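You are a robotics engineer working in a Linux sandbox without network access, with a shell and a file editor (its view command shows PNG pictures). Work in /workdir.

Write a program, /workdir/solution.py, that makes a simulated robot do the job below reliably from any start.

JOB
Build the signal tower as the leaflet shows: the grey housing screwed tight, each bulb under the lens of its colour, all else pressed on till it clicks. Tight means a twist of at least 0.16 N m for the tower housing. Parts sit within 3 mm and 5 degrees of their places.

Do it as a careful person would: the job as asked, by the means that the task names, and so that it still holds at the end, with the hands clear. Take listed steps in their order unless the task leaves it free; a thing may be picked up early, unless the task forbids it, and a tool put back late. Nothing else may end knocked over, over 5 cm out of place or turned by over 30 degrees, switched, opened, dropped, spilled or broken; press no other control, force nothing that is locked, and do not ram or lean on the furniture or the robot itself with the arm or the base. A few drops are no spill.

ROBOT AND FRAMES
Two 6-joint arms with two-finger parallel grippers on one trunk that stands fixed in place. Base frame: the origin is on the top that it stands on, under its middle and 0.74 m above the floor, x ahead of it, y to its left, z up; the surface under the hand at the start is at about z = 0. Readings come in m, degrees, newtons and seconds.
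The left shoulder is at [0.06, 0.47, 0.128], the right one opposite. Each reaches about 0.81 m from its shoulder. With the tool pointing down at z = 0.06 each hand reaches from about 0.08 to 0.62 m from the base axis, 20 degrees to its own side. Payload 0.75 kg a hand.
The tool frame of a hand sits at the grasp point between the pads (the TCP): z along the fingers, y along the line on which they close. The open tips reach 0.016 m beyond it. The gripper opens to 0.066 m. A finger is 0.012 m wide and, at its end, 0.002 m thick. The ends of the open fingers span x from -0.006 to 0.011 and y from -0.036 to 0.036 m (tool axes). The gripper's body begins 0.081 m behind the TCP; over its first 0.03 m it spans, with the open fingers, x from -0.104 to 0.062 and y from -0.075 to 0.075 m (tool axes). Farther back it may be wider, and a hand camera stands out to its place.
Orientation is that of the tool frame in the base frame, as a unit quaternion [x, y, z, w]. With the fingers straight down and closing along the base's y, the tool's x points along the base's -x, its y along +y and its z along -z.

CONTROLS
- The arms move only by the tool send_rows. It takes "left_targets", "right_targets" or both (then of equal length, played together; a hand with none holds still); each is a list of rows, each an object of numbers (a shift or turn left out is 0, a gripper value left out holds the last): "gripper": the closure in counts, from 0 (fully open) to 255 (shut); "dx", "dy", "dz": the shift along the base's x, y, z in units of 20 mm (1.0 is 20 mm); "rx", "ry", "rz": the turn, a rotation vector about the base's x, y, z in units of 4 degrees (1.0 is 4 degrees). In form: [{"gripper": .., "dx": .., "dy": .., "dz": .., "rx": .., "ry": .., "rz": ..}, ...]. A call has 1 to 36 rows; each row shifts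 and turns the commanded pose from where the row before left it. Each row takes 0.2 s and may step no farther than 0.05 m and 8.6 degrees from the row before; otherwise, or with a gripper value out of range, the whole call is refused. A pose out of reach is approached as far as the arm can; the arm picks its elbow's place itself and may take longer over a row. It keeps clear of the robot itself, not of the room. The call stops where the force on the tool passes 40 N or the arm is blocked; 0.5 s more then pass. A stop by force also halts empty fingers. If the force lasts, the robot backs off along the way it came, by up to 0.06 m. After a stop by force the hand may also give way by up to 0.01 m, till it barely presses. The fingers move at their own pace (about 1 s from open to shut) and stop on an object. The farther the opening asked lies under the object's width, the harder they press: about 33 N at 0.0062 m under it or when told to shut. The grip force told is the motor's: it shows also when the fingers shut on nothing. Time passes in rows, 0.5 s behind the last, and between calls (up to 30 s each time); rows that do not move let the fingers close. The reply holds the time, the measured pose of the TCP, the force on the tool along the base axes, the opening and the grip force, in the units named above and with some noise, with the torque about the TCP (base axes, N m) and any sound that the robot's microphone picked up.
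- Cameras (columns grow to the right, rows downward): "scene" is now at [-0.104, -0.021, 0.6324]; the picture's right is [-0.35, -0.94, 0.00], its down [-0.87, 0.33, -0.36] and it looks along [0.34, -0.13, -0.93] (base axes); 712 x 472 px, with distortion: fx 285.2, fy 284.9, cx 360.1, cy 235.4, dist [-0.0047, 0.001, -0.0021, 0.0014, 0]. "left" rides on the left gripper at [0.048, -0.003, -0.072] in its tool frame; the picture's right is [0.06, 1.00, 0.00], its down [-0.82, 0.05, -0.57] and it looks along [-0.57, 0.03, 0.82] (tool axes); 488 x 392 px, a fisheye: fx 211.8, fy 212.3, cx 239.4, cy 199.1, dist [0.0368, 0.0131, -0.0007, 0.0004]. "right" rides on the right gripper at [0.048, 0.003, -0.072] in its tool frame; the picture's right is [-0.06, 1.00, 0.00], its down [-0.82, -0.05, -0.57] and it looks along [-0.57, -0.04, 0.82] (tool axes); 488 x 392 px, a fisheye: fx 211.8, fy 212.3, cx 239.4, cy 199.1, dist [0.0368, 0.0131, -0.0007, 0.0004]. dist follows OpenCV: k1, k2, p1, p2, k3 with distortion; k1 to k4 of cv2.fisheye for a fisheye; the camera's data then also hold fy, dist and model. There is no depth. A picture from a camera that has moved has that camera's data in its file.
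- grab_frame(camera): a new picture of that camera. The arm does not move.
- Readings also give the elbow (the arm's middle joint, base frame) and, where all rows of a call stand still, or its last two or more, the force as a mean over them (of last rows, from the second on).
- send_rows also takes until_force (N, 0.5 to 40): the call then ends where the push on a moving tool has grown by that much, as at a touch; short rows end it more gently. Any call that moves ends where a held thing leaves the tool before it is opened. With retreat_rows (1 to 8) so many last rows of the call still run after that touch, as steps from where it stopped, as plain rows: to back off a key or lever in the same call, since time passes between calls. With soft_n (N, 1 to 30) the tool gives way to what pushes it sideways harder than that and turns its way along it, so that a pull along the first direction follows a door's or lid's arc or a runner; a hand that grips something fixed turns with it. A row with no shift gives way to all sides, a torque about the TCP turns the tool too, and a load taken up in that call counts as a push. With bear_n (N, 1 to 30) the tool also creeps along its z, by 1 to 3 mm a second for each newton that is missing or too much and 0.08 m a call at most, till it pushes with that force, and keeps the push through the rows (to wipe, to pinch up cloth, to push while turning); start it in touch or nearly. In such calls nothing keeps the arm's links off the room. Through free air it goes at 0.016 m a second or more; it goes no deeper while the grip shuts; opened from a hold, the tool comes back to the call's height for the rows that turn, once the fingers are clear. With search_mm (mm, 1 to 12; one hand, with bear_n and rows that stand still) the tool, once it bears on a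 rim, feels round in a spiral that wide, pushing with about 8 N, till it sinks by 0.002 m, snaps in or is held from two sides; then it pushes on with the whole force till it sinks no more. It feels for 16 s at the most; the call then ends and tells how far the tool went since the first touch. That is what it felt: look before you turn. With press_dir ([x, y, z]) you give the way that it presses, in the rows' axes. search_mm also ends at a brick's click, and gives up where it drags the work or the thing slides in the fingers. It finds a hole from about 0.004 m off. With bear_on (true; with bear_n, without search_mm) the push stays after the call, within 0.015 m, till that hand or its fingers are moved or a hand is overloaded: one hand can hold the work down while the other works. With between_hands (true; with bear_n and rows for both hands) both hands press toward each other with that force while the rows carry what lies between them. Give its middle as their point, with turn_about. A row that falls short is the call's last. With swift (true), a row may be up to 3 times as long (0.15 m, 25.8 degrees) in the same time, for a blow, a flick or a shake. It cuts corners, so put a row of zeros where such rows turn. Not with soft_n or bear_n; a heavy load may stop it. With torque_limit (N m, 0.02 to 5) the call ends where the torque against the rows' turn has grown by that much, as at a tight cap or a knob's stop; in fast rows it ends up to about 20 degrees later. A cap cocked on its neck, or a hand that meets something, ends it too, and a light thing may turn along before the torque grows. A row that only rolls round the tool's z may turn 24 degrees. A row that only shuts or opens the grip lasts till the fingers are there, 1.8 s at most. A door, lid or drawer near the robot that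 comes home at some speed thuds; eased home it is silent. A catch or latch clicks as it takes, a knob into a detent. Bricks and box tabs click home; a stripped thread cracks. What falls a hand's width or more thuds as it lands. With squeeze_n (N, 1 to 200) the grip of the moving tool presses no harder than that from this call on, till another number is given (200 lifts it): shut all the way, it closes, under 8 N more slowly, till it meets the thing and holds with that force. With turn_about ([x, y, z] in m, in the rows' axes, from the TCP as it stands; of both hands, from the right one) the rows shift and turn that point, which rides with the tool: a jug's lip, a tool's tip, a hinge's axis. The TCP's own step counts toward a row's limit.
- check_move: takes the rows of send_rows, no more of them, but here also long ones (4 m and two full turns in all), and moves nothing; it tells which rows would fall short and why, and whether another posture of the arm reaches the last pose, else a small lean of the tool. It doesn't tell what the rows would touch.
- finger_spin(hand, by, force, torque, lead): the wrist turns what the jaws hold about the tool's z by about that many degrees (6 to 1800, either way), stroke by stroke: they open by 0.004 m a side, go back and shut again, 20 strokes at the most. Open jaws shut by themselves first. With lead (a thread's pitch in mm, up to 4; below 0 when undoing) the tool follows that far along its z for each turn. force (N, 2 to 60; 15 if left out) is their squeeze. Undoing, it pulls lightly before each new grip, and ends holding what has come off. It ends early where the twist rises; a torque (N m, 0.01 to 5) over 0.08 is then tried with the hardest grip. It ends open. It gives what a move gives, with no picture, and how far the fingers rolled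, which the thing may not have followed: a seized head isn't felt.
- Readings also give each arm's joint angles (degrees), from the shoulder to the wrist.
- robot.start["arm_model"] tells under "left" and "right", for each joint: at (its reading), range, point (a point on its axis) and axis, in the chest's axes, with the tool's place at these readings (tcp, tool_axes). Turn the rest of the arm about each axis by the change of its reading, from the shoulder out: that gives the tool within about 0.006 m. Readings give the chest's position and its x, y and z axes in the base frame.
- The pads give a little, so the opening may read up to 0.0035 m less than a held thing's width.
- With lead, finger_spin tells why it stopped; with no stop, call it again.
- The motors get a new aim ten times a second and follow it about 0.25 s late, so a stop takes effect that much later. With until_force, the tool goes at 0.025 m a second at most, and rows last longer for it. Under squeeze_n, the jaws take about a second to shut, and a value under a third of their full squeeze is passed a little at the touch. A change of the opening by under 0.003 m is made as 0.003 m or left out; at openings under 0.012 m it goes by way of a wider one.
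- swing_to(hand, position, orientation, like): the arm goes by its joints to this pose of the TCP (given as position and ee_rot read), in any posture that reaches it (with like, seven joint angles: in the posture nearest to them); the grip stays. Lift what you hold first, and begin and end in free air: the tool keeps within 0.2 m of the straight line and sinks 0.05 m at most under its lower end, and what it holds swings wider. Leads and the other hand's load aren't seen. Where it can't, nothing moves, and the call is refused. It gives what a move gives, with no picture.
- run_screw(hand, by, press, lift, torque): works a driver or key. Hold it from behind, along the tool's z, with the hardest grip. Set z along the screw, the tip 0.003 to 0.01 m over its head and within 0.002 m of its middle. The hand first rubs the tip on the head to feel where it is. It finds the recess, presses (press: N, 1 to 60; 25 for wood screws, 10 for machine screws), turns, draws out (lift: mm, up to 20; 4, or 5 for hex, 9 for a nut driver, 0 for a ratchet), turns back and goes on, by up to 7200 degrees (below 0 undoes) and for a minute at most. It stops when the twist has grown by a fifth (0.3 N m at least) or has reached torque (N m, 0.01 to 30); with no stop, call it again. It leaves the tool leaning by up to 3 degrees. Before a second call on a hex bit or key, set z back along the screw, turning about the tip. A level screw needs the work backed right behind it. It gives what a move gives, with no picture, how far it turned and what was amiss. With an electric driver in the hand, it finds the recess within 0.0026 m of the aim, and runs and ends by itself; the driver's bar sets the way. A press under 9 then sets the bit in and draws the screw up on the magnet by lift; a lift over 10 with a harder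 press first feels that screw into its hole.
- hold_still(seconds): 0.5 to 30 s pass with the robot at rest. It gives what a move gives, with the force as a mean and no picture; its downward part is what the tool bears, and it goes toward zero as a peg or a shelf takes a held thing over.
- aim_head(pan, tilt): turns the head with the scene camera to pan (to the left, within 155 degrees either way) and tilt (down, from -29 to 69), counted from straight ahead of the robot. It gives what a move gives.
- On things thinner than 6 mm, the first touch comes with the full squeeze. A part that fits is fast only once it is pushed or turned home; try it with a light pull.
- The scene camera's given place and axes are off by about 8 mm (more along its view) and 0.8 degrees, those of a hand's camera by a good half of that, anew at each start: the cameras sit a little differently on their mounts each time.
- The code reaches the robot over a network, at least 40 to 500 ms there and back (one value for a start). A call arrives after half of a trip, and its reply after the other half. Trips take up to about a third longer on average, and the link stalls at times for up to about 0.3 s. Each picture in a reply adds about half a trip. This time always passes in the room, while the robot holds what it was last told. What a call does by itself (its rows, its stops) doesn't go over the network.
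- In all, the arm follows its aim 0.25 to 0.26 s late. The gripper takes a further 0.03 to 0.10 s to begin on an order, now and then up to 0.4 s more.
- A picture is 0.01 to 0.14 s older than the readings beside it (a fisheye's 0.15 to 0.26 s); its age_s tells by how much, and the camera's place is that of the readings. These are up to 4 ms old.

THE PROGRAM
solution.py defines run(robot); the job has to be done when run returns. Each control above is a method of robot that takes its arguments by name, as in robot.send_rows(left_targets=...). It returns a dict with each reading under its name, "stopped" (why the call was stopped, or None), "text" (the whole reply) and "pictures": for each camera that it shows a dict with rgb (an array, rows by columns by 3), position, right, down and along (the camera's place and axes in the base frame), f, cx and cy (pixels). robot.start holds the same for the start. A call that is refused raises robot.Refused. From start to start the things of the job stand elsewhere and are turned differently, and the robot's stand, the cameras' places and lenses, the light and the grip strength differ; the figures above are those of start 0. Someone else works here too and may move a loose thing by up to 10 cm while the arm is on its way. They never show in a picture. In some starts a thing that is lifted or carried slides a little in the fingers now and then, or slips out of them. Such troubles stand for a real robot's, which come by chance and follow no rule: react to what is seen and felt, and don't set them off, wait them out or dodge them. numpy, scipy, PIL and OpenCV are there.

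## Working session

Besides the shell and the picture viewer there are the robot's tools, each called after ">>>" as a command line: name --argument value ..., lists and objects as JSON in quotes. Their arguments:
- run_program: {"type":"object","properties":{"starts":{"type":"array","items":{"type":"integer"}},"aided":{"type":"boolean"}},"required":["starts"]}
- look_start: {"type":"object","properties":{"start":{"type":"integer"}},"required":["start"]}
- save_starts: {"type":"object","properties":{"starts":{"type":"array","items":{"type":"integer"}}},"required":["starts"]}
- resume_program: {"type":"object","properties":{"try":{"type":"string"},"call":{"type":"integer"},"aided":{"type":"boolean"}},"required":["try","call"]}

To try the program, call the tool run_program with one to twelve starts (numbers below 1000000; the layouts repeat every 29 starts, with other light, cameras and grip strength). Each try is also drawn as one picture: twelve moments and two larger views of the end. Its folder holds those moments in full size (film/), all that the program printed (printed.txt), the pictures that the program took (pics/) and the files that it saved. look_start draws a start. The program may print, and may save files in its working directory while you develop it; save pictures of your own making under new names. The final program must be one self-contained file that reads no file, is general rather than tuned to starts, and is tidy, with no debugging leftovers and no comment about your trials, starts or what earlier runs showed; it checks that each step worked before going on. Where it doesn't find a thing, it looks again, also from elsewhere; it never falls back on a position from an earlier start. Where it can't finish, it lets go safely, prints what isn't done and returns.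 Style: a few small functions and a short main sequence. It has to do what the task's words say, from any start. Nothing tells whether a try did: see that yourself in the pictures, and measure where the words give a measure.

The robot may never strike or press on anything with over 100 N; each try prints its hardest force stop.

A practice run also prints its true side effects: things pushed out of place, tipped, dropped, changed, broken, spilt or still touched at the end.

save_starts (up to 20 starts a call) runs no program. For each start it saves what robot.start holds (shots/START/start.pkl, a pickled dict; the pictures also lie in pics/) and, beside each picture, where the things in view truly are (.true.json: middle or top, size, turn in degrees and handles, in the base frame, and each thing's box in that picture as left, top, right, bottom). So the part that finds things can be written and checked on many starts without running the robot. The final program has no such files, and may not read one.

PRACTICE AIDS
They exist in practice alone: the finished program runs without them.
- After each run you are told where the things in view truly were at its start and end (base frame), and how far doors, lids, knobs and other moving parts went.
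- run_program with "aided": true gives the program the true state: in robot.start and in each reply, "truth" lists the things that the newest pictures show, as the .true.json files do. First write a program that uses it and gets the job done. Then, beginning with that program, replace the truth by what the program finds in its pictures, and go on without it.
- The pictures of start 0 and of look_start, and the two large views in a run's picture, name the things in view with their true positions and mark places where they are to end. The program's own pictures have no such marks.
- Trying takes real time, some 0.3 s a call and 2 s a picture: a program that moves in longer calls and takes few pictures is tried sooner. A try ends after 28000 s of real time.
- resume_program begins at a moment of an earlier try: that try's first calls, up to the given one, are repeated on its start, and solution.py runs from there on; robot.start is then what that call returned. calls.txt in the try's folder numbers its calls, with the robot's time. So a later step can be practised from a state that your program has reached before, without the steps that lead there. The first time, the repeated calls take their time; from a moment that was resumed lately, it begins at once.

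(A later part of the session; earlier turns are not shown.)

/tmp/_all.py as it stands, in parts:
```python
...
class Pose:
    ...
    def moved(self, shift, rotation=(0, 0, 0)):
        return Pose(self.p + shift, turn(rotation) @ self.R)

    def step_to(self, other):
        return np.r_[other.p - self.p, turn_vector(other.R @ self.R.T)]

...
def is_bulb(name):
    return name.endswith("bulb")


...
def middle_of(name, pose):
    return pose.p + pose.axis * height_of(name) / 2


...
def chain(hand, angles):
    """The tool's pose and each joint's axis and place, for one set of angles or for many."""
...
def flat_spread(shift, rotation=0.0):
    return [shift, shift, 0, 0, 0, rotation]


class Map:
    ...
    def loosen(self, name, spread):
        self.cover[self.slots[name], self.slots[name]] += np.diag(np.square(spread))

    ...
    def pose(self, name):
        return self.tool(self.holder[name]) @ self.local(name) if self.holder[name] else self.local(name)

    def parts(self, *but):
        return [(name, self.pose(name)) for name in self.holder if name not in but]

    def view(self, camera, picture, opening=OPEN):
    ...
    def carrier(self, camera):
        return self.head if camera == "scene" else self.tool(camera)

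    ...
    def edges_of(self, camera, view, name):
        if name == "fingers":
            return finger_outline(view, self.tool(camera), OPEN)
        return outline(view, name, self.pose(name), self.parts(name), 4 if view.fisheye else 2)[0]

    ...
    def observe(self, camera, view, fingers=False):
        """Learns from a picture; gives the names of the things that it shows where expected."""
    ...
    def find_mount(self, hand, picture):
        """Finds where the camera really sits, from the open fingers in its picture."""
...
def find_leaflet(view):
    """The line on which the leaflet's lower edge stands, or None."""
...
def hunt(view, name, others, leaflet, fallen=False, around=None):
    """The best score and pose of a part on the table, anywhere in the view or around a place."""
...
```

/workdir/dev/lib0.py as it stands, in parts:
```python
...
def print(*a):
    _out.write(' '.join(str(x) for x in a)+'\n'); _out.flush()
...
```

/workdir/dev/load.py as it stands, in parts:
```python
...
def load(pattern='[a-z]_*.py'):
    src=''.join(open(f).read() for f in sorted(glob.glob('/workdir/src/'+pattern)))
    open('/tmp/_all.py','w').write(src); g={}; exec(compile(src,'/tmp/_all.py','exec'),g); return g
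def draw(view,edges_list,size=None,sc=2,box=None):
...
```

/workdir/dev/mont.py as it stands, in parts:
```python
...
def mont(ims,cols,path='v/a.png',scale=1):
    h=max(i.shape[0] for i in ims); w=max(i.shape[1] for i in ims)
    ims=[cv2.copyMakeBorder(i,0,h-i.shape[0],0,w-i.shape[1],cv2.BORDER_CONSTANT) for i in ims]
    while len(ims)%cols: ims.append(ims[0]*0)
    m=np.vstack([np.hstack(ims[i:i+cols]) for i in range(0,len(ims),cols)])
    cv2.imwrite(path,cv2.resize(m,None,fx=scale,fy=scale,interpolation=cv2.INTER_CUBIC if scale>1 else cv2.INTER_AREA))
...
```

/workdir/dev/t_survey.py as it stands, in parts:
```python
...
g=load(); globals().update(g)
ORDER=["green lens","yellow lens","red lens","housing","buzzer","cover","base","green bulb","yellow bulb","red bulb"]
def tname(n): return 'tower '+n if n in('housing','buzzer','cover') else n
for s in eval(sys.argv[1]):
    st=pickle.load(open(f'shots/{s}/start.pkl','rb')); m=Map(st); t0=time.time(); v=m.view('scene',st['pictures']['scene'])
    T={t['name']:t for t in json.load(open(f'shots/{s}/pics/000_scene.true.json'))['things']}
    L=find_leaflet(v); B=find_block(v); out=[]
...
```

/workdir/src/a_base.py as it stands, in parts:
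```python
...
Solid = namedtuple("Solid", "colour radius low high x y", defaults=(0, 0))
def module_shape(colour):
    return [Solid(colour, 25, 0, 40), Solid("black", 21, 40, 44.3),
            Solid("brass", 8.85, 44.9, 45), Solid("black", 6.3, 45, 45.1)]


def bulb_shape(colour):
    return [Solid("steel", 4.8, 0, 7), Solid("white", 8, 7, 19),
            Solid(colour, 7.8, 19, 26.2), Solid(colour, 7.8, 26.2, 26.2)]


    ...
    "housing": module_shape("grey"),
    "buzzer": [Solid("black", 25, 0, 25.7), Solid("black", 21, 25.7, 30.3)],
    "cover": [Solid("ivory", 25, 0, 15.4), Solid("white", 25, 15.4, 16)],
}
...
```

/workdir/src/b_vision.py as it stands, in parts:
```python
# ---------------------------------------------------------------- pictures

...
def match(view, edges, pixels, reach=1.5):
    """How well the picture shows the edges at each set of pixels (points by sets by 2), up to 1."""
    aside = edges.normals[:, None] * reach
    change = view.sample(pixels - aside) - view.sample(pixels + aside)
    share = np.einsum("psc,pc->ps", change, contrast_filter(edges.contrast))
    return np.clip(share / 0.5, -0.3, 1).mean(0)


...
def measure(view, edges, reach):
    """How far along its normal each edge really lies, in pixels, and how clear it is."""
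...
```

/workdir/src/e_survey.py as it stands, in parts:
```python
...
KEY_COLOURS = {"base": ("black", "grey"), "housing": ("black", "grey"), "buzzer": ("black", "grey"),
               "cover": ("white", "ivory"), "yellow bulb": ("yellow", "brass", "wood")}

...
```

```bash
cd /workdir; cat > dev/t_ekf.py <<'E'
import sys; sys.path.insert(0,'dev'); from load import *; from mont import mont
import numpy as np,time
g=load(); globals().update(g)
np.set_printoptions(linewidth=200,suppress=True)
ORDER=["green lens","yellow lens","red lens","housing","buzzer","cover","base","green bulb","yellow bulb","red bulb"]
def tname(n): return 'tower '+n if n in('housing','buzzer','cover') else n
s=int(sys.argv[1]); verbose=len(sys.argv)>2
st=pickle.load(open(f'shots/{s}/start.pkl','rb')); m=Map(st)
T={t['name']:t for t in json.load(open(f'shots/{s}/pics/000_scene.true.json'))['things']}
for h in SHOULDERS: m.find_mount(h,st['pictures'][h])
L=pickle.load(open(f'runs/005_start{s}/log.pkl','rb')); ims=[]
def errs(): return {n:(middle_of(n,p)[:2]-T[tname(n)]['centre'][:2])*1000 for n,p in m.parts() if n!='base'}
for i,l in enumerate(L):
    t0=time.time(); cam=l['cam']; v=m.view(cam,l['pic'])
    if cam=='scene':
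        lf=find_leaflet(v)
        for n in ORDER:
            sc,p=hunt(v,n,m.parts(),lf)
            if sc>0.6: m.put(n,p,flat_spread(0.03,0.3*(is_bulb(n) or n=='base')))
    before=m.carrier(cam); sc=m.observe(cam,v); d=before.step_to(m.carrier(cam))
    E=np.array(list(errs().values()))
    if verbose or i==len(L)-1: print(i,cam,'n',len(sc),'min %.2f'%min(sc.values(),default=0),'d',np.round(d[:3]*1000,1),np.round(d[3:]/DEG,2),'mean err',np.round(E.mean(0),1),'sd',np.round(E.std(0),1),'%.1fs'%(time.time()-t0))
    ims.append(draw(v,[m.edges_of(cam,v,n) for n in sc],sc=1)[:392,:488])
for h in SHOULDERS: print(h,np.round(m.state[m.slots[h+' joints']]/DEG,2),np.round(np.sqrt(np.diag(m.cover))[m.slots[h+' joints']]/DEG,2),np.round(m.state[m.slots[h]]*1000,1))
print({k:np.round(v,1).tolist() for k,v in errs().items()}, m.pose('base').p)
mont(ims[1:7],3)
E
python3 dev/t_ekf.py 1 v; python3 dev/t_ekf.py 9;  python3 dev/t_ekf.py 16
```

```text
0 scene n 10 min 0.95 d [0. 0. 0.] [0. 0. 0.] mean err [6.2 2.9] sd [2.1 2.9] 4.4s
1 right n 5 min 0.87 d [7.  4.3 3.3] [-0.4  -3.79  1.26] mean err [ 8.  -3.8] sd [2.2 3. ] 0.1s
2 right n 7 min 0.64 d [-1.4 -1.4 -0.2] [-0.04 -0.11 -0.23] mean err [ 6.2 -6. ] sd [1.9 3.1] 0.1s
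3 right n 6 min 0.83 d [-0.7 -1.1  1.3] [ 0.17  0.4  -0.09] mean err [ 5.7 -7.3] sd [1.6 3.2] 0.1s
4 right n 6 min 0.82 d [2.2 0.4 2.4] [-0.33 -0.41 -0.01] mean err [ 6.5 -5.3] sd [1.4 2.9] 0.1s
5 right n 6 min 0.85 d [-2.8  0.1 -1.5] [-0.34  0.4  -0.02] mean err [ 6.6 -5. ] sd [1.3 3. ] 0.1s
6 right n 6 min 0.83 d [1.4 0.  2.1] [-0.08 -0.21 -0.12] mean err [ 6.8 -3.6] sd [1.1 2.9] 0.1s
7 right n 6 min 0.61 d [ 0.3  0.  -1.8] [-0.08  0.14 -0.23] mean err [ 7.2 -3.6] sd [1.1 2.9] 0.1s
8 right n 6 min 0.82 d [-1.  -0.6  0.1] [-0.22  0.14  0.15] mean err [ 6.8 -3.4] sd [1.2 2.9] 0.1s
9 right n 8 min 0.87 d [-0.   0.7 -0.3] [-0.01 -0.29 -0.05] mean err [ 6.9 -3.3] sd [1.2 2.9] 0.1s
10 right n 6 min 0.88 d [0.9 0.3 0.1] [0.2  0.08 0.11] mean err [ 6.8 -3. ] sd [1.2 3. ] 0.1s
11 right n 6 min 0.92 d [ 0.1 -0.4  0.7] [ 0.06 -0.06 -0.07] mean err [ 6.4 -3.4] sd [1.1 3. ] 0.1s
12 right n 8 min 0.82 d [-1.1 -0.5  0.1] [-0.16  0.04  0.06] mean err [ 6.1 -3.1] sd [1.1 3.1] 0.1s
13 right n 5 min 0.89 d [-1.1 -0.4 -0.7] [-0.02  0.39  0.03] mean err [ 5.6 -2.8] sd [1.2 3.1] 0.1s
14 right n 8 min 0.76 d [-0.5  0.6  0.1] [-0.   -0.25 -0.25] mean err [ 5.4 -3.2] sd [1.2 3.2] 0.1s
15 left n 3 min 0.92 d [3.3 0.6 1.2] [ 0.02 -1.47 -2.58] mean err [ 6.7 -4.1] sd [1.2 3.3] 0.1s
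16 left n 5 min 0.94 d [-1.9  0.   0.6] [-0.2   0.89  0.11] mean err [ 4.8 -3.8] sd [1.2 2.9] 0.1s
17 left n 4 min 0.80 d [ 4.2 -0.8 -1.1] [-0.32  0.13 -0.37] mean err [ 6.6 -4.8] sd [1.2 3.1] 0.1s
18 left n 5 min 0.82 d [ 0.5 -0.4  0.6] [ 0.   -0.11  0.51] mean err [ 5.8 -4.3] sd [1.1 3. ] 0.1s
19 left n 2 min 0.87 d [ 0.   0.8 -1. ] [0.2  0.11 0.09] mean err [ 5.6 -4.2] sd [1.1 3. ] 0.0s
20 left n 6 min 0.92 d [-4.7 -1.9  0.3] [-0.12 -0.2  -0.02] mean err [ 2.7 -2.3] sd [1.6 2.7] 0.1s
21 left n 6 min 0.79 d [-2.3  0.1  0.8] [ 0.07  0.21 -0.06] mean err [ 2.  -1.7] sd [1.8 2.6] 0.1s
22 left n 6 min 0.89 d [ 1.4 -1.6 -0.2] [-0.18 -0.15  0.07] mean err [ 1.9 -1.7] sd [1.8 2.6] 0.1s
23 left n 5 min 0.90 d [ 1.4 -0.4  0.2] [-0.33  0.12 -0.03] mean err [ 1.2 -1. ] sd [1.9 2.6] 0.1s
24 left n 2 min 0.89 d [-2.1  1.2 -0.9] [ 0.26  0.34 -0.17] mean err [ 1.4 -1. ] sd [1.7 2.5] 0.0s
25 left n 5 min 0.91 d [-0.3  0.6  1.4] [-0.21 -0.07  0.1 ] mean err [ 1.1 -0.8] sd [1.9 2.4] 0.1s
26 left n 3 min 0.94 d [ 0.7  0.4 -0.1] [ 0.06 -0.19  0.07] mean err [ 0.9 -0.8] sd [2.  2.4] 0.1s
27 left n 5 min 0.84 d [-0.1  0.3  0.6] [ 0.08 -0.03  0.01] mean err [ 1.  -0.8] sd [2.  2.4] 0.1s
28 left n 4 min 0.94 d [-1.6 -0.  -0.2] [-0.01  0.34 -0.05] mean err [ 1.1 -0.8] sd [1.9 2.4] 0.1s
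left [ 0.1  -0.73  0.82 -0.01 -0.67  1.91] [0.15 0.25 0.32 0.17 0.18 0.28] [-0.   2.1 -4.4 -1.  -4.4 -0. ]
right [ 1.82  0.36 -0.45 -4.31 -0.43  2.39] [0.16 0.15 0.21 0.17 0.18 0.25] [  8.3   2.3 -10.8   1.    4.8   6.6]
{'green lens': [2.9, -3.3], 'yellow lens': [-1.6, 1.0], 'red lens': [2.4, -1.7], 'housing': [3.5, -5.3], 'buzzer': [-2.5, 3.1], 'cover': [0.2, -1.9], 'green bulb': [1.7, 0.5], 'yellow bulb': [1.4, 1.4], 'red bulb': [1.9, -1.0]} [ 0.27040814 -0.00056278  0.        ]
28 left n 5 min 0.95 d [ 0.3 -0.2  0.9] [-0.15 -0.03 -0.1 ] mean err [ 2.8 -1.2] sd [1.6 1.8] 0.1s
left [ 0.49 -0.9   0.93 -2.41 -2.45  5.07] [0.13 0.23 0.31 0.15 0.2  0.27] [ 3.6 -0.1 -7.1 -4.8  0.9 -3.5]
right [-1.23 -0.65  0.51  2.27  0.21 -0.89] [0.15 0.14 0.18 0.16 0.17 0.24] [-1.7 -1.1 -0.6 -4.1 -2.7  4. ]
{'green lens': [1.0, -1.0], 'yellow lens': [6.3, 0.7], 'red lens': [1.6, -2.9], 'housing': [3.1, -3.7], 'buzzer': [4.5, -1.9], 'cover': [1.1, -3.6], 'green bulb': [3.1, 0.2], 'yellow bulb': [2.7, 1.3], 'red bulb': [1.9, -0.1]} [ 0.2223928  -0.05128902  0.        ]
28 left n 6 min 0.83 d [-0.5 -0.3  0. ] [-0.08 -0.01 -0.07] mean err [-0.  -2.2] sd [1.3 2.4] 0.1s
left [ 0.09 -0.79  0.74 -1.52 -1.15  0.06] [0.13 0.23 0.3  0.16 0.19 0.27] [ 3.3  2.  -8.   7.   5.4 -1.7]
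right [ 0.63 -0.34  0.51 -2.04 -0.48  3.87] [0.14 0.14 0.18 0.16 0.18 0.24] [0.8 2.9 0.1 1.6 0.2 0.8]
{'green lens': [0.8, -4.4], 'yellow lens': [-2.0, -5.4], 'red lens': [1.0, -5.8], 'housing': [1.3, -2.8], 'buzzer': [-1.1, 1.3], 'cover': [-1.9, -2.0], 'green bulb': [1.5, 0.3], 'yellow bulb': [-0.6, -0.2], 'red bulb': [1.0, -1.2]} [ 0.1682031  -0.00289358 -0.        ]/workdir/dev/t_ekf.py:24: RuntimeWarning: invalid value encountered in sqrt
  for h in SHOULDERS: print(h,np.round(m.state[m.slots[h+' joints']]/DEG,2),np.round(np.sqrt(np.diag(m.cover))[m.slots[h+' joints']]/DEG,2),np.round(m.state[m.slots[h]]*1000,1))
/workdir/dev/t_ekf.py:24: RuntimeWarning: invalid value encountered in sqrt
  for h in SHOULDERS: print(h,np.round(m.state[m.slots[h+' joints']]/DEG,2),np.round(np.sqrt(np.diag(m.cover))[m.slots[h+' joints']]/DEG,2),np.round(m.state[m.slots[h]]*1000,1))
/workdir/dev/t_ekf.py:24: RuntimeWarning: invalid value encountered in sqrt
  for h in SHOULDERS: print(h,np.round(m.state[m.slots[h+' joints']]/DEG,2),np.round(np.sqrt(np.diag(m.cover))[m.slots[h+' joints']]/DEG,2),np.round(m.state[m.slots[h]]*1000,1))
```

```bash
cd /workdir; cat > dev/t_resid.py <<'E'
import sys; sys.path.insert(0,'dev'); from load import *; from mont import mont
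import numpy as np,time,collections
g=load(); globals().update(g)
np.set_printoptions(linewidth=200,suppress=True)
ORDER=["green lens","yellow lens","red lens","housing","buzzer","cover","base","green bulb","yellow bulb","red bulb"]
def tname(n): return 'tower '+n if n in('housing','buzzer','cover') else n
R=collections.defaultdict(list)
for s in (1,9,16):
    st=pickle.load(open(f'shots/{s}/start.pkl','rb')); m=Map(st)
    T={t['name']:t for t in json.load(open(f'shots/{s}/pics/000_scene.true.json'))['things']}
    for h in SHOULDERS: m.find_mount(h,st['pictures'][h])
    L=pickle.load(open(f'runs/005_start{s}/log.pkl','rb'))
    for i,l in enumerate(L):
        cam=l['cam']; v=m.view(cam,l['pic'])
        if cam=='scene':
            lf=find_leaflet(v)
            for n in ORDER:
                sc,p=hunt(v,n,m.parts(),lf)
                if n=='base': m.put(n,p,flat_spread(0.03,0.3))
                else: m.put(n,p.moved(np.r_[T[tname(n)]['centre'][:2]-middle_of(n,p)[:2],0]),flat_spread(0.003 if is_bulb(n) else 0.0003,0.3*is_bulb(n)))
        else: m.loosen(cam+' drift',[0.01]*6)
        sc=m.observe(cam,v)
        for n in sc:
            e=m.edges_of(cam,v,n); off,cl=measure(v,e,2); loc=m.pose(n).inv@e.points*1000
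            px=np.linalg.norm(e.points-v.pose.p,axis=1)/v.focal[0]*1000
            for o,c,q,k,ct in zip(off,cl,loc,px,e.contrast):
                if c<0.7: continue
                r=round(np.hypot(*q[:2]),1); z=round(q[2],1); levels=[round(x,1) for so in SHAPES[n] for x in(so.low,so.high)]
                kind=(n.replace('green ','').replace('red ','').replace('yellow ','') if is_bulb(n) else n, r if n!='base' and (not is_bulb(n) or z<26.1) else 0, z if z in levels else 'side', 'bright' if ct.mean()>0 else 'dark')
                R[(cam=='scene',)+kind].append((o,k,s))
for k in sorted(R,key=str):
    a=np.array(R[k])
    if len(a)>60 and not k[0]:
        A=np.c_[np.ones(len(a)),1/a[:,1]]; c=np.linalg.lstsq(A,a[:,0],rcond=None)[0]
        print(k[1:],len(a),'px %.2f sd %.2f mm %.2f'%(np.median(a[:,0]),a[:,0].std(),np.median(a[:,0]*a[:,1])),'fit px %.2f mm %.2f'%tuple(c),[round(float(np.median(a[a[:,2]==s,0])),2) for s in (1,9,16) if (a[:,2]==s).any()])
E
python3 dev/t_resid.py
```

```text
('base', 0, 'side', 'dark') 321 px -0.02 sd 0.55 mm -0.02 fit px -0.52 mm 0.59 [0.02, -0.15, -0.01]
('base', 0, np.float64(11.0), 'dark') 1213 px -0.04 sd 0.55 mm -0.06 fit px -0.25 mm 0.22 [0.05, -0.27, 0.07]
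('base', 0, np.float64(8.0), 'dark') 1166 px -0.09 sd 0.54 mm -0.12 fit px -0.75 mm 0.79 [-0.0, -0.17, -0.14]
('bulb', 0, 'side', 'dark') 844 px 0.09 sd 0.46 mm 0.12 fit px -0.49 mm 0.70 [0.07, 0.13, 0.07]
('bulb', 0, np.float64(26.2), 'dark') 158 px -0.02 sd 0.35 mm -0.03 fit px 0.20 mm -0.24 [-0.02, 0.29, -0.08]
('bulb', np.float64(4.8), np.float64(7.0), 'dark') 467 px 0.64 sd 0.66 mm 0.89 fit px 0.30 mm 0.39 [0.67, 0.27, 0.72]
('bulb', np.float64(7.8), 'side', 'dark') 490 px 0.01 sd 0.47 mm 0.02 fit px -0.70 mm 0.86 [0.02, 0.04, -0.01]
('bulb', np.float64(7.8), np.float64(19.0), 'dark') 668 px 0.15 sd 0.43 mm 0.21 fit px -0.50 mm 0.84 [0.11, 0.06, 0.27]
('bulb', np.float64(8.0), 'side', 'bright') 751 px -0.16 sd 0.51 mm -0.22 fit px -0.77 mm 0.64 [-0.22, -0.13, -0.13]
('bulb', np.float64(8.0), np.float64(19.0), 'bright') 741 px -0.27 sd 0.45 mm -0.36 fit px 0.09 mm -0.50 [-0.24, -0.13, -0.37]
('bulb', np.float64(8.0), np.float64(7.0), 'bright') 673 px -0.12 sd 0.61 mm -0.16 fit px -0.37 mm 0.18 [-0.11, -0.13, -0.14]
('buzzer', np.float64(21.0), np.float64(30.3), 'dark') 94 px -0.19 sd 0.25 mm -0.26 fit px -0.40 mm 0.29 [-0.09, -0.34, 0.06]
('buzzer', np.float64(25.0), 'side', 'dark') 348 px -0.11 sd 0.33 mm -0.14 fit px -0.01 mm -0.19 [-0.03, -0.14, -0.11]
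('buzzer', np.float64(25.0), np.float64(0.0), 'dark') 479 px -0.13 sd 0.27 mm -0.15 fit px -0.16 mm 0.02 [-0.14, -0.1, -0.25]
('buzzer', np.float64(25.0), np.float64(25.7), 'dark') 442 px -0.10 sd 0.24 mm -0.12 fit px -0.39 mm 0.33 [-0.06, -0.15, -0.02]
('cover', np.float64(25.0), np.float64(0.0), 'bright') 317 px -1.00 sd 0.82 mm -1.34 fit px -1.44 mm 0.45 [-0.93, -1.3, -0.77]
('cover', np.float64(25.0), np.float64(15.4), 'dark') 518 px -0.27 sd 0.62 mm -0.35 fit px -0.37 mm 0.03 [-0.18, -0.29, -0.36]
('cover', np.float64(25.0), np.float64(16.0), 'bright') 1190 px -0.30 sd 0.71 mm -0.37 fit px -0.19 mm -0.10 [-0.38, -0.03, -0.36]
('green lens', np.float64(21.0), 'side', 'dark') 78 px 0.22 sd 0.37 mm 0.24 fit px 0.24 mm -0.06 [0.11, 0.35, 0.22]
('green lens', np.float64(21.0), np.float64(40.0), 'dark') 494 px 0.19 sd 0.30 mm 0.22 fit px -0.04 mm 0.27 [0.06, 0.17, 0.25]
('green lens', np.float64(21.0), np.float64(44.3), 'dark') 293 px -0.03 sd 0.46 mm -0.04 fit px 0.18 mm -0.25 [0.03, -0.09, -0.04]
('green lens', np.float64(25.0), 'side', 'dark') 589 px 0.04 sd 0.45 mm 0.05 fit px 0.04 mm -0.09 [0.05, 0.06, 0.01]
('green lens', np.float64(25.0), np.float64(0.0), 'dark') 598 px -0.21 sd 0.26 mm -0.28 fit px -0.23 mm 0.03 [-0.22, -0.22, -0.19]
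('green lens', np.float64(25.0), np.float64(40.0), 'dark') 225 px -0.20 sd 0.42 mm -0.20 fit px -0.13 mm -0.08 [-0.02, -0.12, -0.24]
('green lens', np.float64(6.3), np.float64(45.1), 'dark') 129 px -0.21 sd 0.21 mm -0.23 fit px -0.70 mm 0.49 [-0.15, -0.21, -0.23]
('green lens', np.float64(8.8), np.float64(45.0), 'bright') 81 px -0.08 sd 0.24 mm -0.09 fit px 0.51 mm -0.58 [0.04, -0.08, -0.1]
('housing', np.float64(21.0), 'side', 'dark') 79 px 0.16 sd 0.55 mm 0.17 fit px 0.89 mm -0.70 [0.01, 0.23, 0.04]
('housing', np.float64(21.0), np.float64(40.0), 'dark') 488 px 0.01 sd 0.32 mm 0.01 fit px 0.12 mm -0.10 [-0.09, 0.02, 0.01]
('housing', np.float64(21.0), np.float64(44.3), 'dark') 325 px 0.16 sd 0.67 mm 0.14 fit px 0.23 mm 0.07 [-0.08, 0.21, 0.03]
('housing', np.float64(25.0), 'side', 'dark') 540 px 0.21 sd 0.34 mm 0.26 fit px -0.14 mm 0.41 [0.14, 0.29, 0.15]
('housing', np.float64(25.0), np.float64(0.0), 'dark') 566 px -0.30 sd 0.30 mm -0.38 fit px -0.24 mm -0.04 [-0.28, -0.33, -0.27]
('housing', np.float64(25.0), np.float64(40.0), 'dark') 570 px -0.19 sd 0.38 mm -0.21 fit px -0.59 mm 0.40 [-0.13, -0.13, -0.3]
('housing', np.float64(6.3), np.float64(45.1), 'dark') 186 px -0.22 sd 0.29 mm -0.20 fit px -0.93 mm 0.69 [-0.04, -0.15, -0.31]
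('housing', np.float64(8.8), np.float64(45.0), 'bright') 122 px 0.04 sd 0.24 mm 0.04 fit px 0.14 mm -0.09 [-0.18, 0.08, 0.01]
('housing', np.float64(8.9), np.float64(45.0), 'bright') 77 px -0.10 sd 0.27 mm -0.11 fit px 0.35 mm -0.44 [-0.31, -0.14, -0.1]
('red lens', np.float64(21.0), 'side', 'dark') 74 px 0.06 sd 0.32 mm 0.07 fit px -0.38 mm 0.50 [-0.06, 0.19, 0.02]
('red lens', np.float64(21.0), np.float64(40.0), 'dark') 432 px 0.11 sd 0.25 mm 0.13 fit px -0.20 mm 0.37 [0.05, 0.18, 0.14]
('red lens', np.float64(21.0), np.float64(44.3), 'dark') 289 px -0.08 sd 0.30 mm -0.11 fit px -0.32 mm 0.33 [-0.04, -0.11, -0.09]
('red lens', np.float64(25.0), 'side', 'dark') 550 px 0.01 sd 0.39 mm 0.01 fit px 0.00 mm -0.03 [0.01, -0.0, 0.01]
('red lens', np.float64(25.0), np.float64(0.0), 'dark') 493 px -0.24 sd 0.34 mm -0.32 fit px -0.16 mm -0.12 [-0.21, -0.32, -0.22]
('red lens', np.float64(25.0), np.float64(40.0), 'dark') 234 px -0.12 sd 0.27 mm -0.14 fit px -0.25 mm 0.14 [-0.12, -0.1, -0.25]
('red lens', np.float64(6.3), np.float64(45.1), 'dark') 108 px -0.22 sd 0.28 mm -0.21 fit px -0.58 mm 0.37 [-0.17, -0.22, -0.23]
('red lens', np.float64(8.8), np.float64(45.0), 'bright') 83 px -0.04 sd 0.33 mm -0.04 fit px 0.25 mm -0.27 [-0.27, 0.04, -0.16]
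('yellow lens', np.float64(21.0), 'side', 'dark') 77 px 0.13 sd 0.22 mm 0.15 fit px -0.05 mm 0.21 [0.18, 0.04, 0.24]
('yellow lens', np.float64(21.0), np.float64(40.0), 'dark') 468 px 0.10 sd 0.23 mm 0.11 fit px -0.21 mm 0.36 [0.19, 0.03, 0.16]
('yellow lens', np.float64(21.0), np.float64(44.3), 'dark') 332 px -0.07 sd 0.30 mm -0.08 fit px -0.02 mm -0.03 [0.07, -0.17, 0.1]
('yellow lens', np.float64(25.0), 'side', 'dark') 553 px -0.03 sd 0.63 mm -0.03 fit px -0.75 mm 0.77 [-0.13, 0.08, -0.17]
('yellow lens', np.float64(25.0), np.float64(0.0), 'dark') 483 px -0.19 sd 0.42 mm -0.26 fit px -0.32 mm 0.10 [-0.16, -0.21, -0.22]
('yellow lens', np.float64(25.0), np.float64(40.0), 'dark') 247 px 0.09 sd 0.40 mm 0.11 fit px 0.27 mm -0.24 [0.07, 0.06, 0.15]
('yellow lens', np.float64(6.3), np.float64(45.1), 'dark') 164 px -0.17 sd 0.41 mm -0.16 fit px 0.10 mm -0.29 [0.02, -0.38, -0.07]
('yellow lens', np.float64(8.8), np.float64(45.0), 'bright') 118 px 0.06 sd 0.32 mm 0.05 fit px 0.21 mm -0.15 [-0.02, 0.12, -0.14]
```

```bash
cd /workdir; python3 - <<'E'
s=open('/workdir/src/a_base.py').read()
s=s.replace('Solid(colour, 25, 0, 40), Solid("black", 21, 40, 44.3)','Solid(colour, 25, 0.5, 39.8), Solid("black", 21, 39.8, 44.3)').replace('Solid("black", 6.3, 45, 45.1)','Solid("black", 6.1, 45, 45.1)')
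s=s.replace('Solid("steel", 4.8, 0, 7), Solid("white", 8, 7, 19)','Solid("steel", 5.3, 0, 7), Solid("white", 7.9, 7, 18.7)').replace('Solid(colour, 7.8, 19, 26.2)','Solid(colour, 7.8, 18.7, 26.2)')
s=s.replace('Solid("black", 25, 0, 25.7)','Solid("black", 24.9, 0.2, 25.7)')
s=s.replace('Solid("ivory", 25, 0, 15.4), Solid("white", 25, 15.4, 16)','Solid("ivory", 24.7, 1.5, 15.4), Solid("white", 24.7, 15.4, 16)')
open('/workdir/src/a_base.py','w').write(s)
E
for s in 1 9 16; do python3 dev/t_ekf.py $s 2>/dev/null; done
```

```text
28 left n 5 min 0.94 d [-1.7  0.3 -0.1] [-0.08  0.28 -0.  ] mean err [ 0.4 -0.9] sd [1.7 1.8] 0.1s
left [ 0.04 -0.62  0.8  -0.06 -0.73  1.88] [0.15 0.24 0.32 0.16 0.18 0.28] [-0.   2.1 -4.4 -0.7 -4.6  0.1]
right [ 1.88  0.44 -0.39 -4.31 -0.46  2.47] [0.16 0.15 0.2  0.17 0.18 0.25] [  8.5   2.3 -10.7   1.1   2.6   6.8]
{'green lens': [1.9, -2.6], 'yellow lens': [-1.8, 0.4], 'red lens': [1.4, -1.6], 'housing': [2.8, -4.3], 'buzzer': [-2.7, 1.9], 'cover': [-0.5, -1.5], 'green bulb': [1.0, 0.2], 'yellow bulb': [0.5, 0.9], 'red bulb': [1.1, -1.1]} [ 0.2698923  -0.00090148  0.        ]
28 left n 5 min 0.95 d [ 0.5 -0.3  0.8] [-0.17 -0.06 -0.09] mean err [ 3.4 -1. ] sd [1.4 1.4] 0.1s
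left [ 0.51 -0.84  0.98 -2.4  -2.63  5.09] [0.13 0.23 0.3  0.15 0.2  0.27] [ 3.6 -0.1 -7.  -4.9  0.7 -3.6]
right [-1.23 -0.53  0.47  2.21  0.1  -0.87] [0.15 0.14 0.18 0.16 0.17 0.24] [-1.8 -1.1 -0.5 -4.9 -2.4  3.5]
{'green lens': [2.0, -0.6], 'yellow lens': [6.5, 0.2], 'red lens': [2.3, -2.3], 'housing': [3.5, -3.1], 'buzzer': [4.8, -1.8], 'cover': [1.4, -2.6], 'green bulb': [3.5, 0.2], 'yellow bulb': [3.8, 0.7], 'red bulb': [2.9, 0.1]} [ 0.22308663 -0.05096836 -0.        ]
28 left n 6 min 0.88 d [-0.3 -0.5 -0.1] [-0.1  -0.03 -0.07] mean err [ 0.  -2.8] sd [1.1 1.7] 0.1s
left [ 0.09 -0.61  0.69 -1.62 -1.29  0.08] [0.13 0.22 0.29 0.16 0.19 0.27] [ 3.3  1.9 -7.9  6.2  4.7 -2.2]
right [ 0.56 -0.27  0.5  -1.95 -0.56  3.73] [0.14 0.13 0.17 0.16 0.18 0.24] [0.7 3.  0.2 2.4 1.1 1.2]
{'green lens': [0.7, -4.4], 'yellow lens': [-1.3, -5.2], 'red lens': [1.1, -5.3], 'housing': [1.1, -3.1], 'buzzer': [-1.1, -0.6], 'cover': [-1.7, -2.7], 'green bulb': [1.2, -0.8], 'yellow bulb': [-0.7, -1.4], 'red bulb': [0.8, -1.9]} [ 0.16874064 -0.00319239 -0.        ]
```

```bash
cd /workdir; cat > dev/t_stiff.py <<'E'
import sys; sys.path.insert(0,'dev'); from load import *
import numpy as np,re
g=load(); globals().update(g); np.set_printoptions(linewidth=200,suppress=True,precision=2)
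D=[]
for line in open('runs/007_start1/out.txt'):
    br=[np.array([float(x) for x in b.replace(',',' ').split()]) for b in re.findall(r'\[([-0-9., e]+)\]',line)]
    if line.startswith('pose'): q0=br[1]*DEG; k=len(D); pose=line[:40]
    elif re.match(r'-?[0-9.]+ \[',line) and len(br)==3:
        tool,ax,pl=chain('right',q0); J=np.c_[np.cross(ax,tool.p-pl),ax]; tau=-J@np.r_[br[1],br[2]]
        D.append(np.r_[br[0],tau,k])
D=np.array(D)
for k in np.unique(D[:,-1]):
    d=D[D[:,-1]==k]; out=[]
    for j in range(6):
        c=np.polyfit(d[:,j]*DEG,d[:,6+j],1); out.append('K %.0f zero %.2f r %.2f'%(c[0],-c[1]/c[0]/DEG,np.corrcoef(d[:,j],d[:,6+j])[0,1]))
    print(out)
E
python3 dev/t_stiff.py; grep -n "push\|down\|touch" runs/007_start1/out.txt | cut -c1-170
```

```text
['K 19 zero -0.17 r 0.48', 'K -11 zero -1.26 r -0.43', 'K 311 zero -0.29 r 0.97', 'K 9 zero 0.06 r 0.17', 'K -172 zero 0.00 r -0.90', 'K 4 zero 0.18 r 0.53']
['K -17 zero 0.39 r -0.24', 'K -12 zero -2.03 r -0.43', 'K 358 zero -0.27 r 0.94', 'K 21 zero -0.16 r 0.65', 'K -279 zero -0.00 r -0.89', 'K 3 zero 0.53 r 0.36']
['K 30 zero -0.25 r 0.37', 'K -26 zero -1.89 r -0.62', 'K 342 zero -0.48 r 0.87', 'K 12 zero 0.01 r 0.48', 'K -244 zero 0.03 r -0.78', 'K 6 zero -0.04 r 0.63']
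['K 433 zero 0.02 r 0.93', 'K 29 zero -0.70 r 0.82', 'K 228 zero -0.40 r 0.88', 'K -76 zero -0.23 r -0.84', 'K -169 zero 0.15 r -0.74', 'K 11 zero 0.09 r 0.86']
59:touch right t 79.2 p [ 169.2 -219.4   17.9] cmd-p [  0.8  -0.6 -17.9] F [-1.8, -4.1, -0.6] T [0.22, -0.14, 0.01] w 0.0 23.3
68:down right t 87.9 p [ 171.3 -215.4   35.7] cmd-p [-1.  -2.9 -7.9] F [0.4, 0.8, 4.2] T [-0.19, 0.15, -0.04] w 0.0 0.0
69:push right t 88.8 p [ 171.  -215.5   30.2] cmd-p [-0.7 -2.8 -6.4] F [-0.5, 0.9, 3.9] T [-0.19, 0.13, -0.04] w 0.0 0.1
70:push right t 89.8 p [ 171.3 -215.    25.4] cmd-p [-1.  -3.3 -5.6] F [0.6, 0.9, 4.5] T [-0.24, 0.12, 0.01] w 0.0 0.0
71:push right t 90.8 p [ 171.2 -215.1   21.9] cmd-p [-0.9 -3.2 -6.1] F [1.3, 0.8, 4.9] T [-0.23, 0.12, -0.02] w 0.0 0.0
72:push right t 91.8 p [ 170.9 -215.7   18.5] cmd-p [-0.6 -2.6 -6.7] F [-0.1, 0.6, 4.4] T [-0.25, 0.16, -0.01] w 0.0 0.0
73:push right t 92.7 p [ 170.8 -215.9   17.9] cmd-p [ -0.5  -2.4 -10.1] F [-1.7, -3.8, 24.8] T [-0.59, 0.33, 0.07] w 0.0 0.2
75:push right t 94.0 p [ 170.8 -216.    18. ] cmd-p [0. 0. 0.] F [0.2, -2.6, 2.7] T [0.2, -0.04, 0.01] w 0.0 0.1
76:push right t 94.9 p [ 170.7 -215.9   18. ] cmd-p [ 0.1 -0.1 -4. ] F [-1.8, -4.5, 19.1] T [-0.61, 0.24, 0.0] w 0.0 0.0
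77:push right t 95.9 p [ 170.6 -216.    17.9] cmd-p [ 0.2  0.  -7.9] F [-3.4, -7.7, 31.2] T [-0.79, 0.32, -0.01] w 0.0 0.1
79:push right t 97.0 p [ 170.8 -216.1   18. ] cmd-p [0. 0. 0.] F [-1.5, -1.3, 4.2] T [0.14, -0.11, 0.0] w 0.0 0.0
80:push right t 98.0 p [ 170.7 -216.    18.1] cmd-p [ 0.1 -0.1 -4.1] F [-2.8, -5.1, 12.0] T [-0.5, 0.16, 0.04] w 0.0 0.0
81:push right t 99.0 p [ 170.7 -216.    17.9] cmd-p [ 0.1 -0.1 -7.9] F [-1.7, -8.5, 30.2] T [-0.76, 0.33, 0.01] w 0.0 0.0
83:push right t 100.1 p [ 170.8 -216.1   18.1] cmd-p [0. 0. 0.] F [-1.0, -2.0, 0.2] T [0.23, -0.15, 0.04] w 0.0 0.1
84:push right t 101.1 p [ 170.6 -215.9   18.2] cmd-p [ 0.2 -0.2 -4.1] F [-2.0, -2.7, 6.1] T [-0.33, 0.14, -0.01] w 0.0 0.1
85:push right t 102.0 p [ 170.5 -215.9   17.9] cmd-p [ 0.3 -0.2 -7.8] F [-2.3, -7.6, 33.2] T [-0.81, 0.34, 0.0] w 0.0 0.1
```

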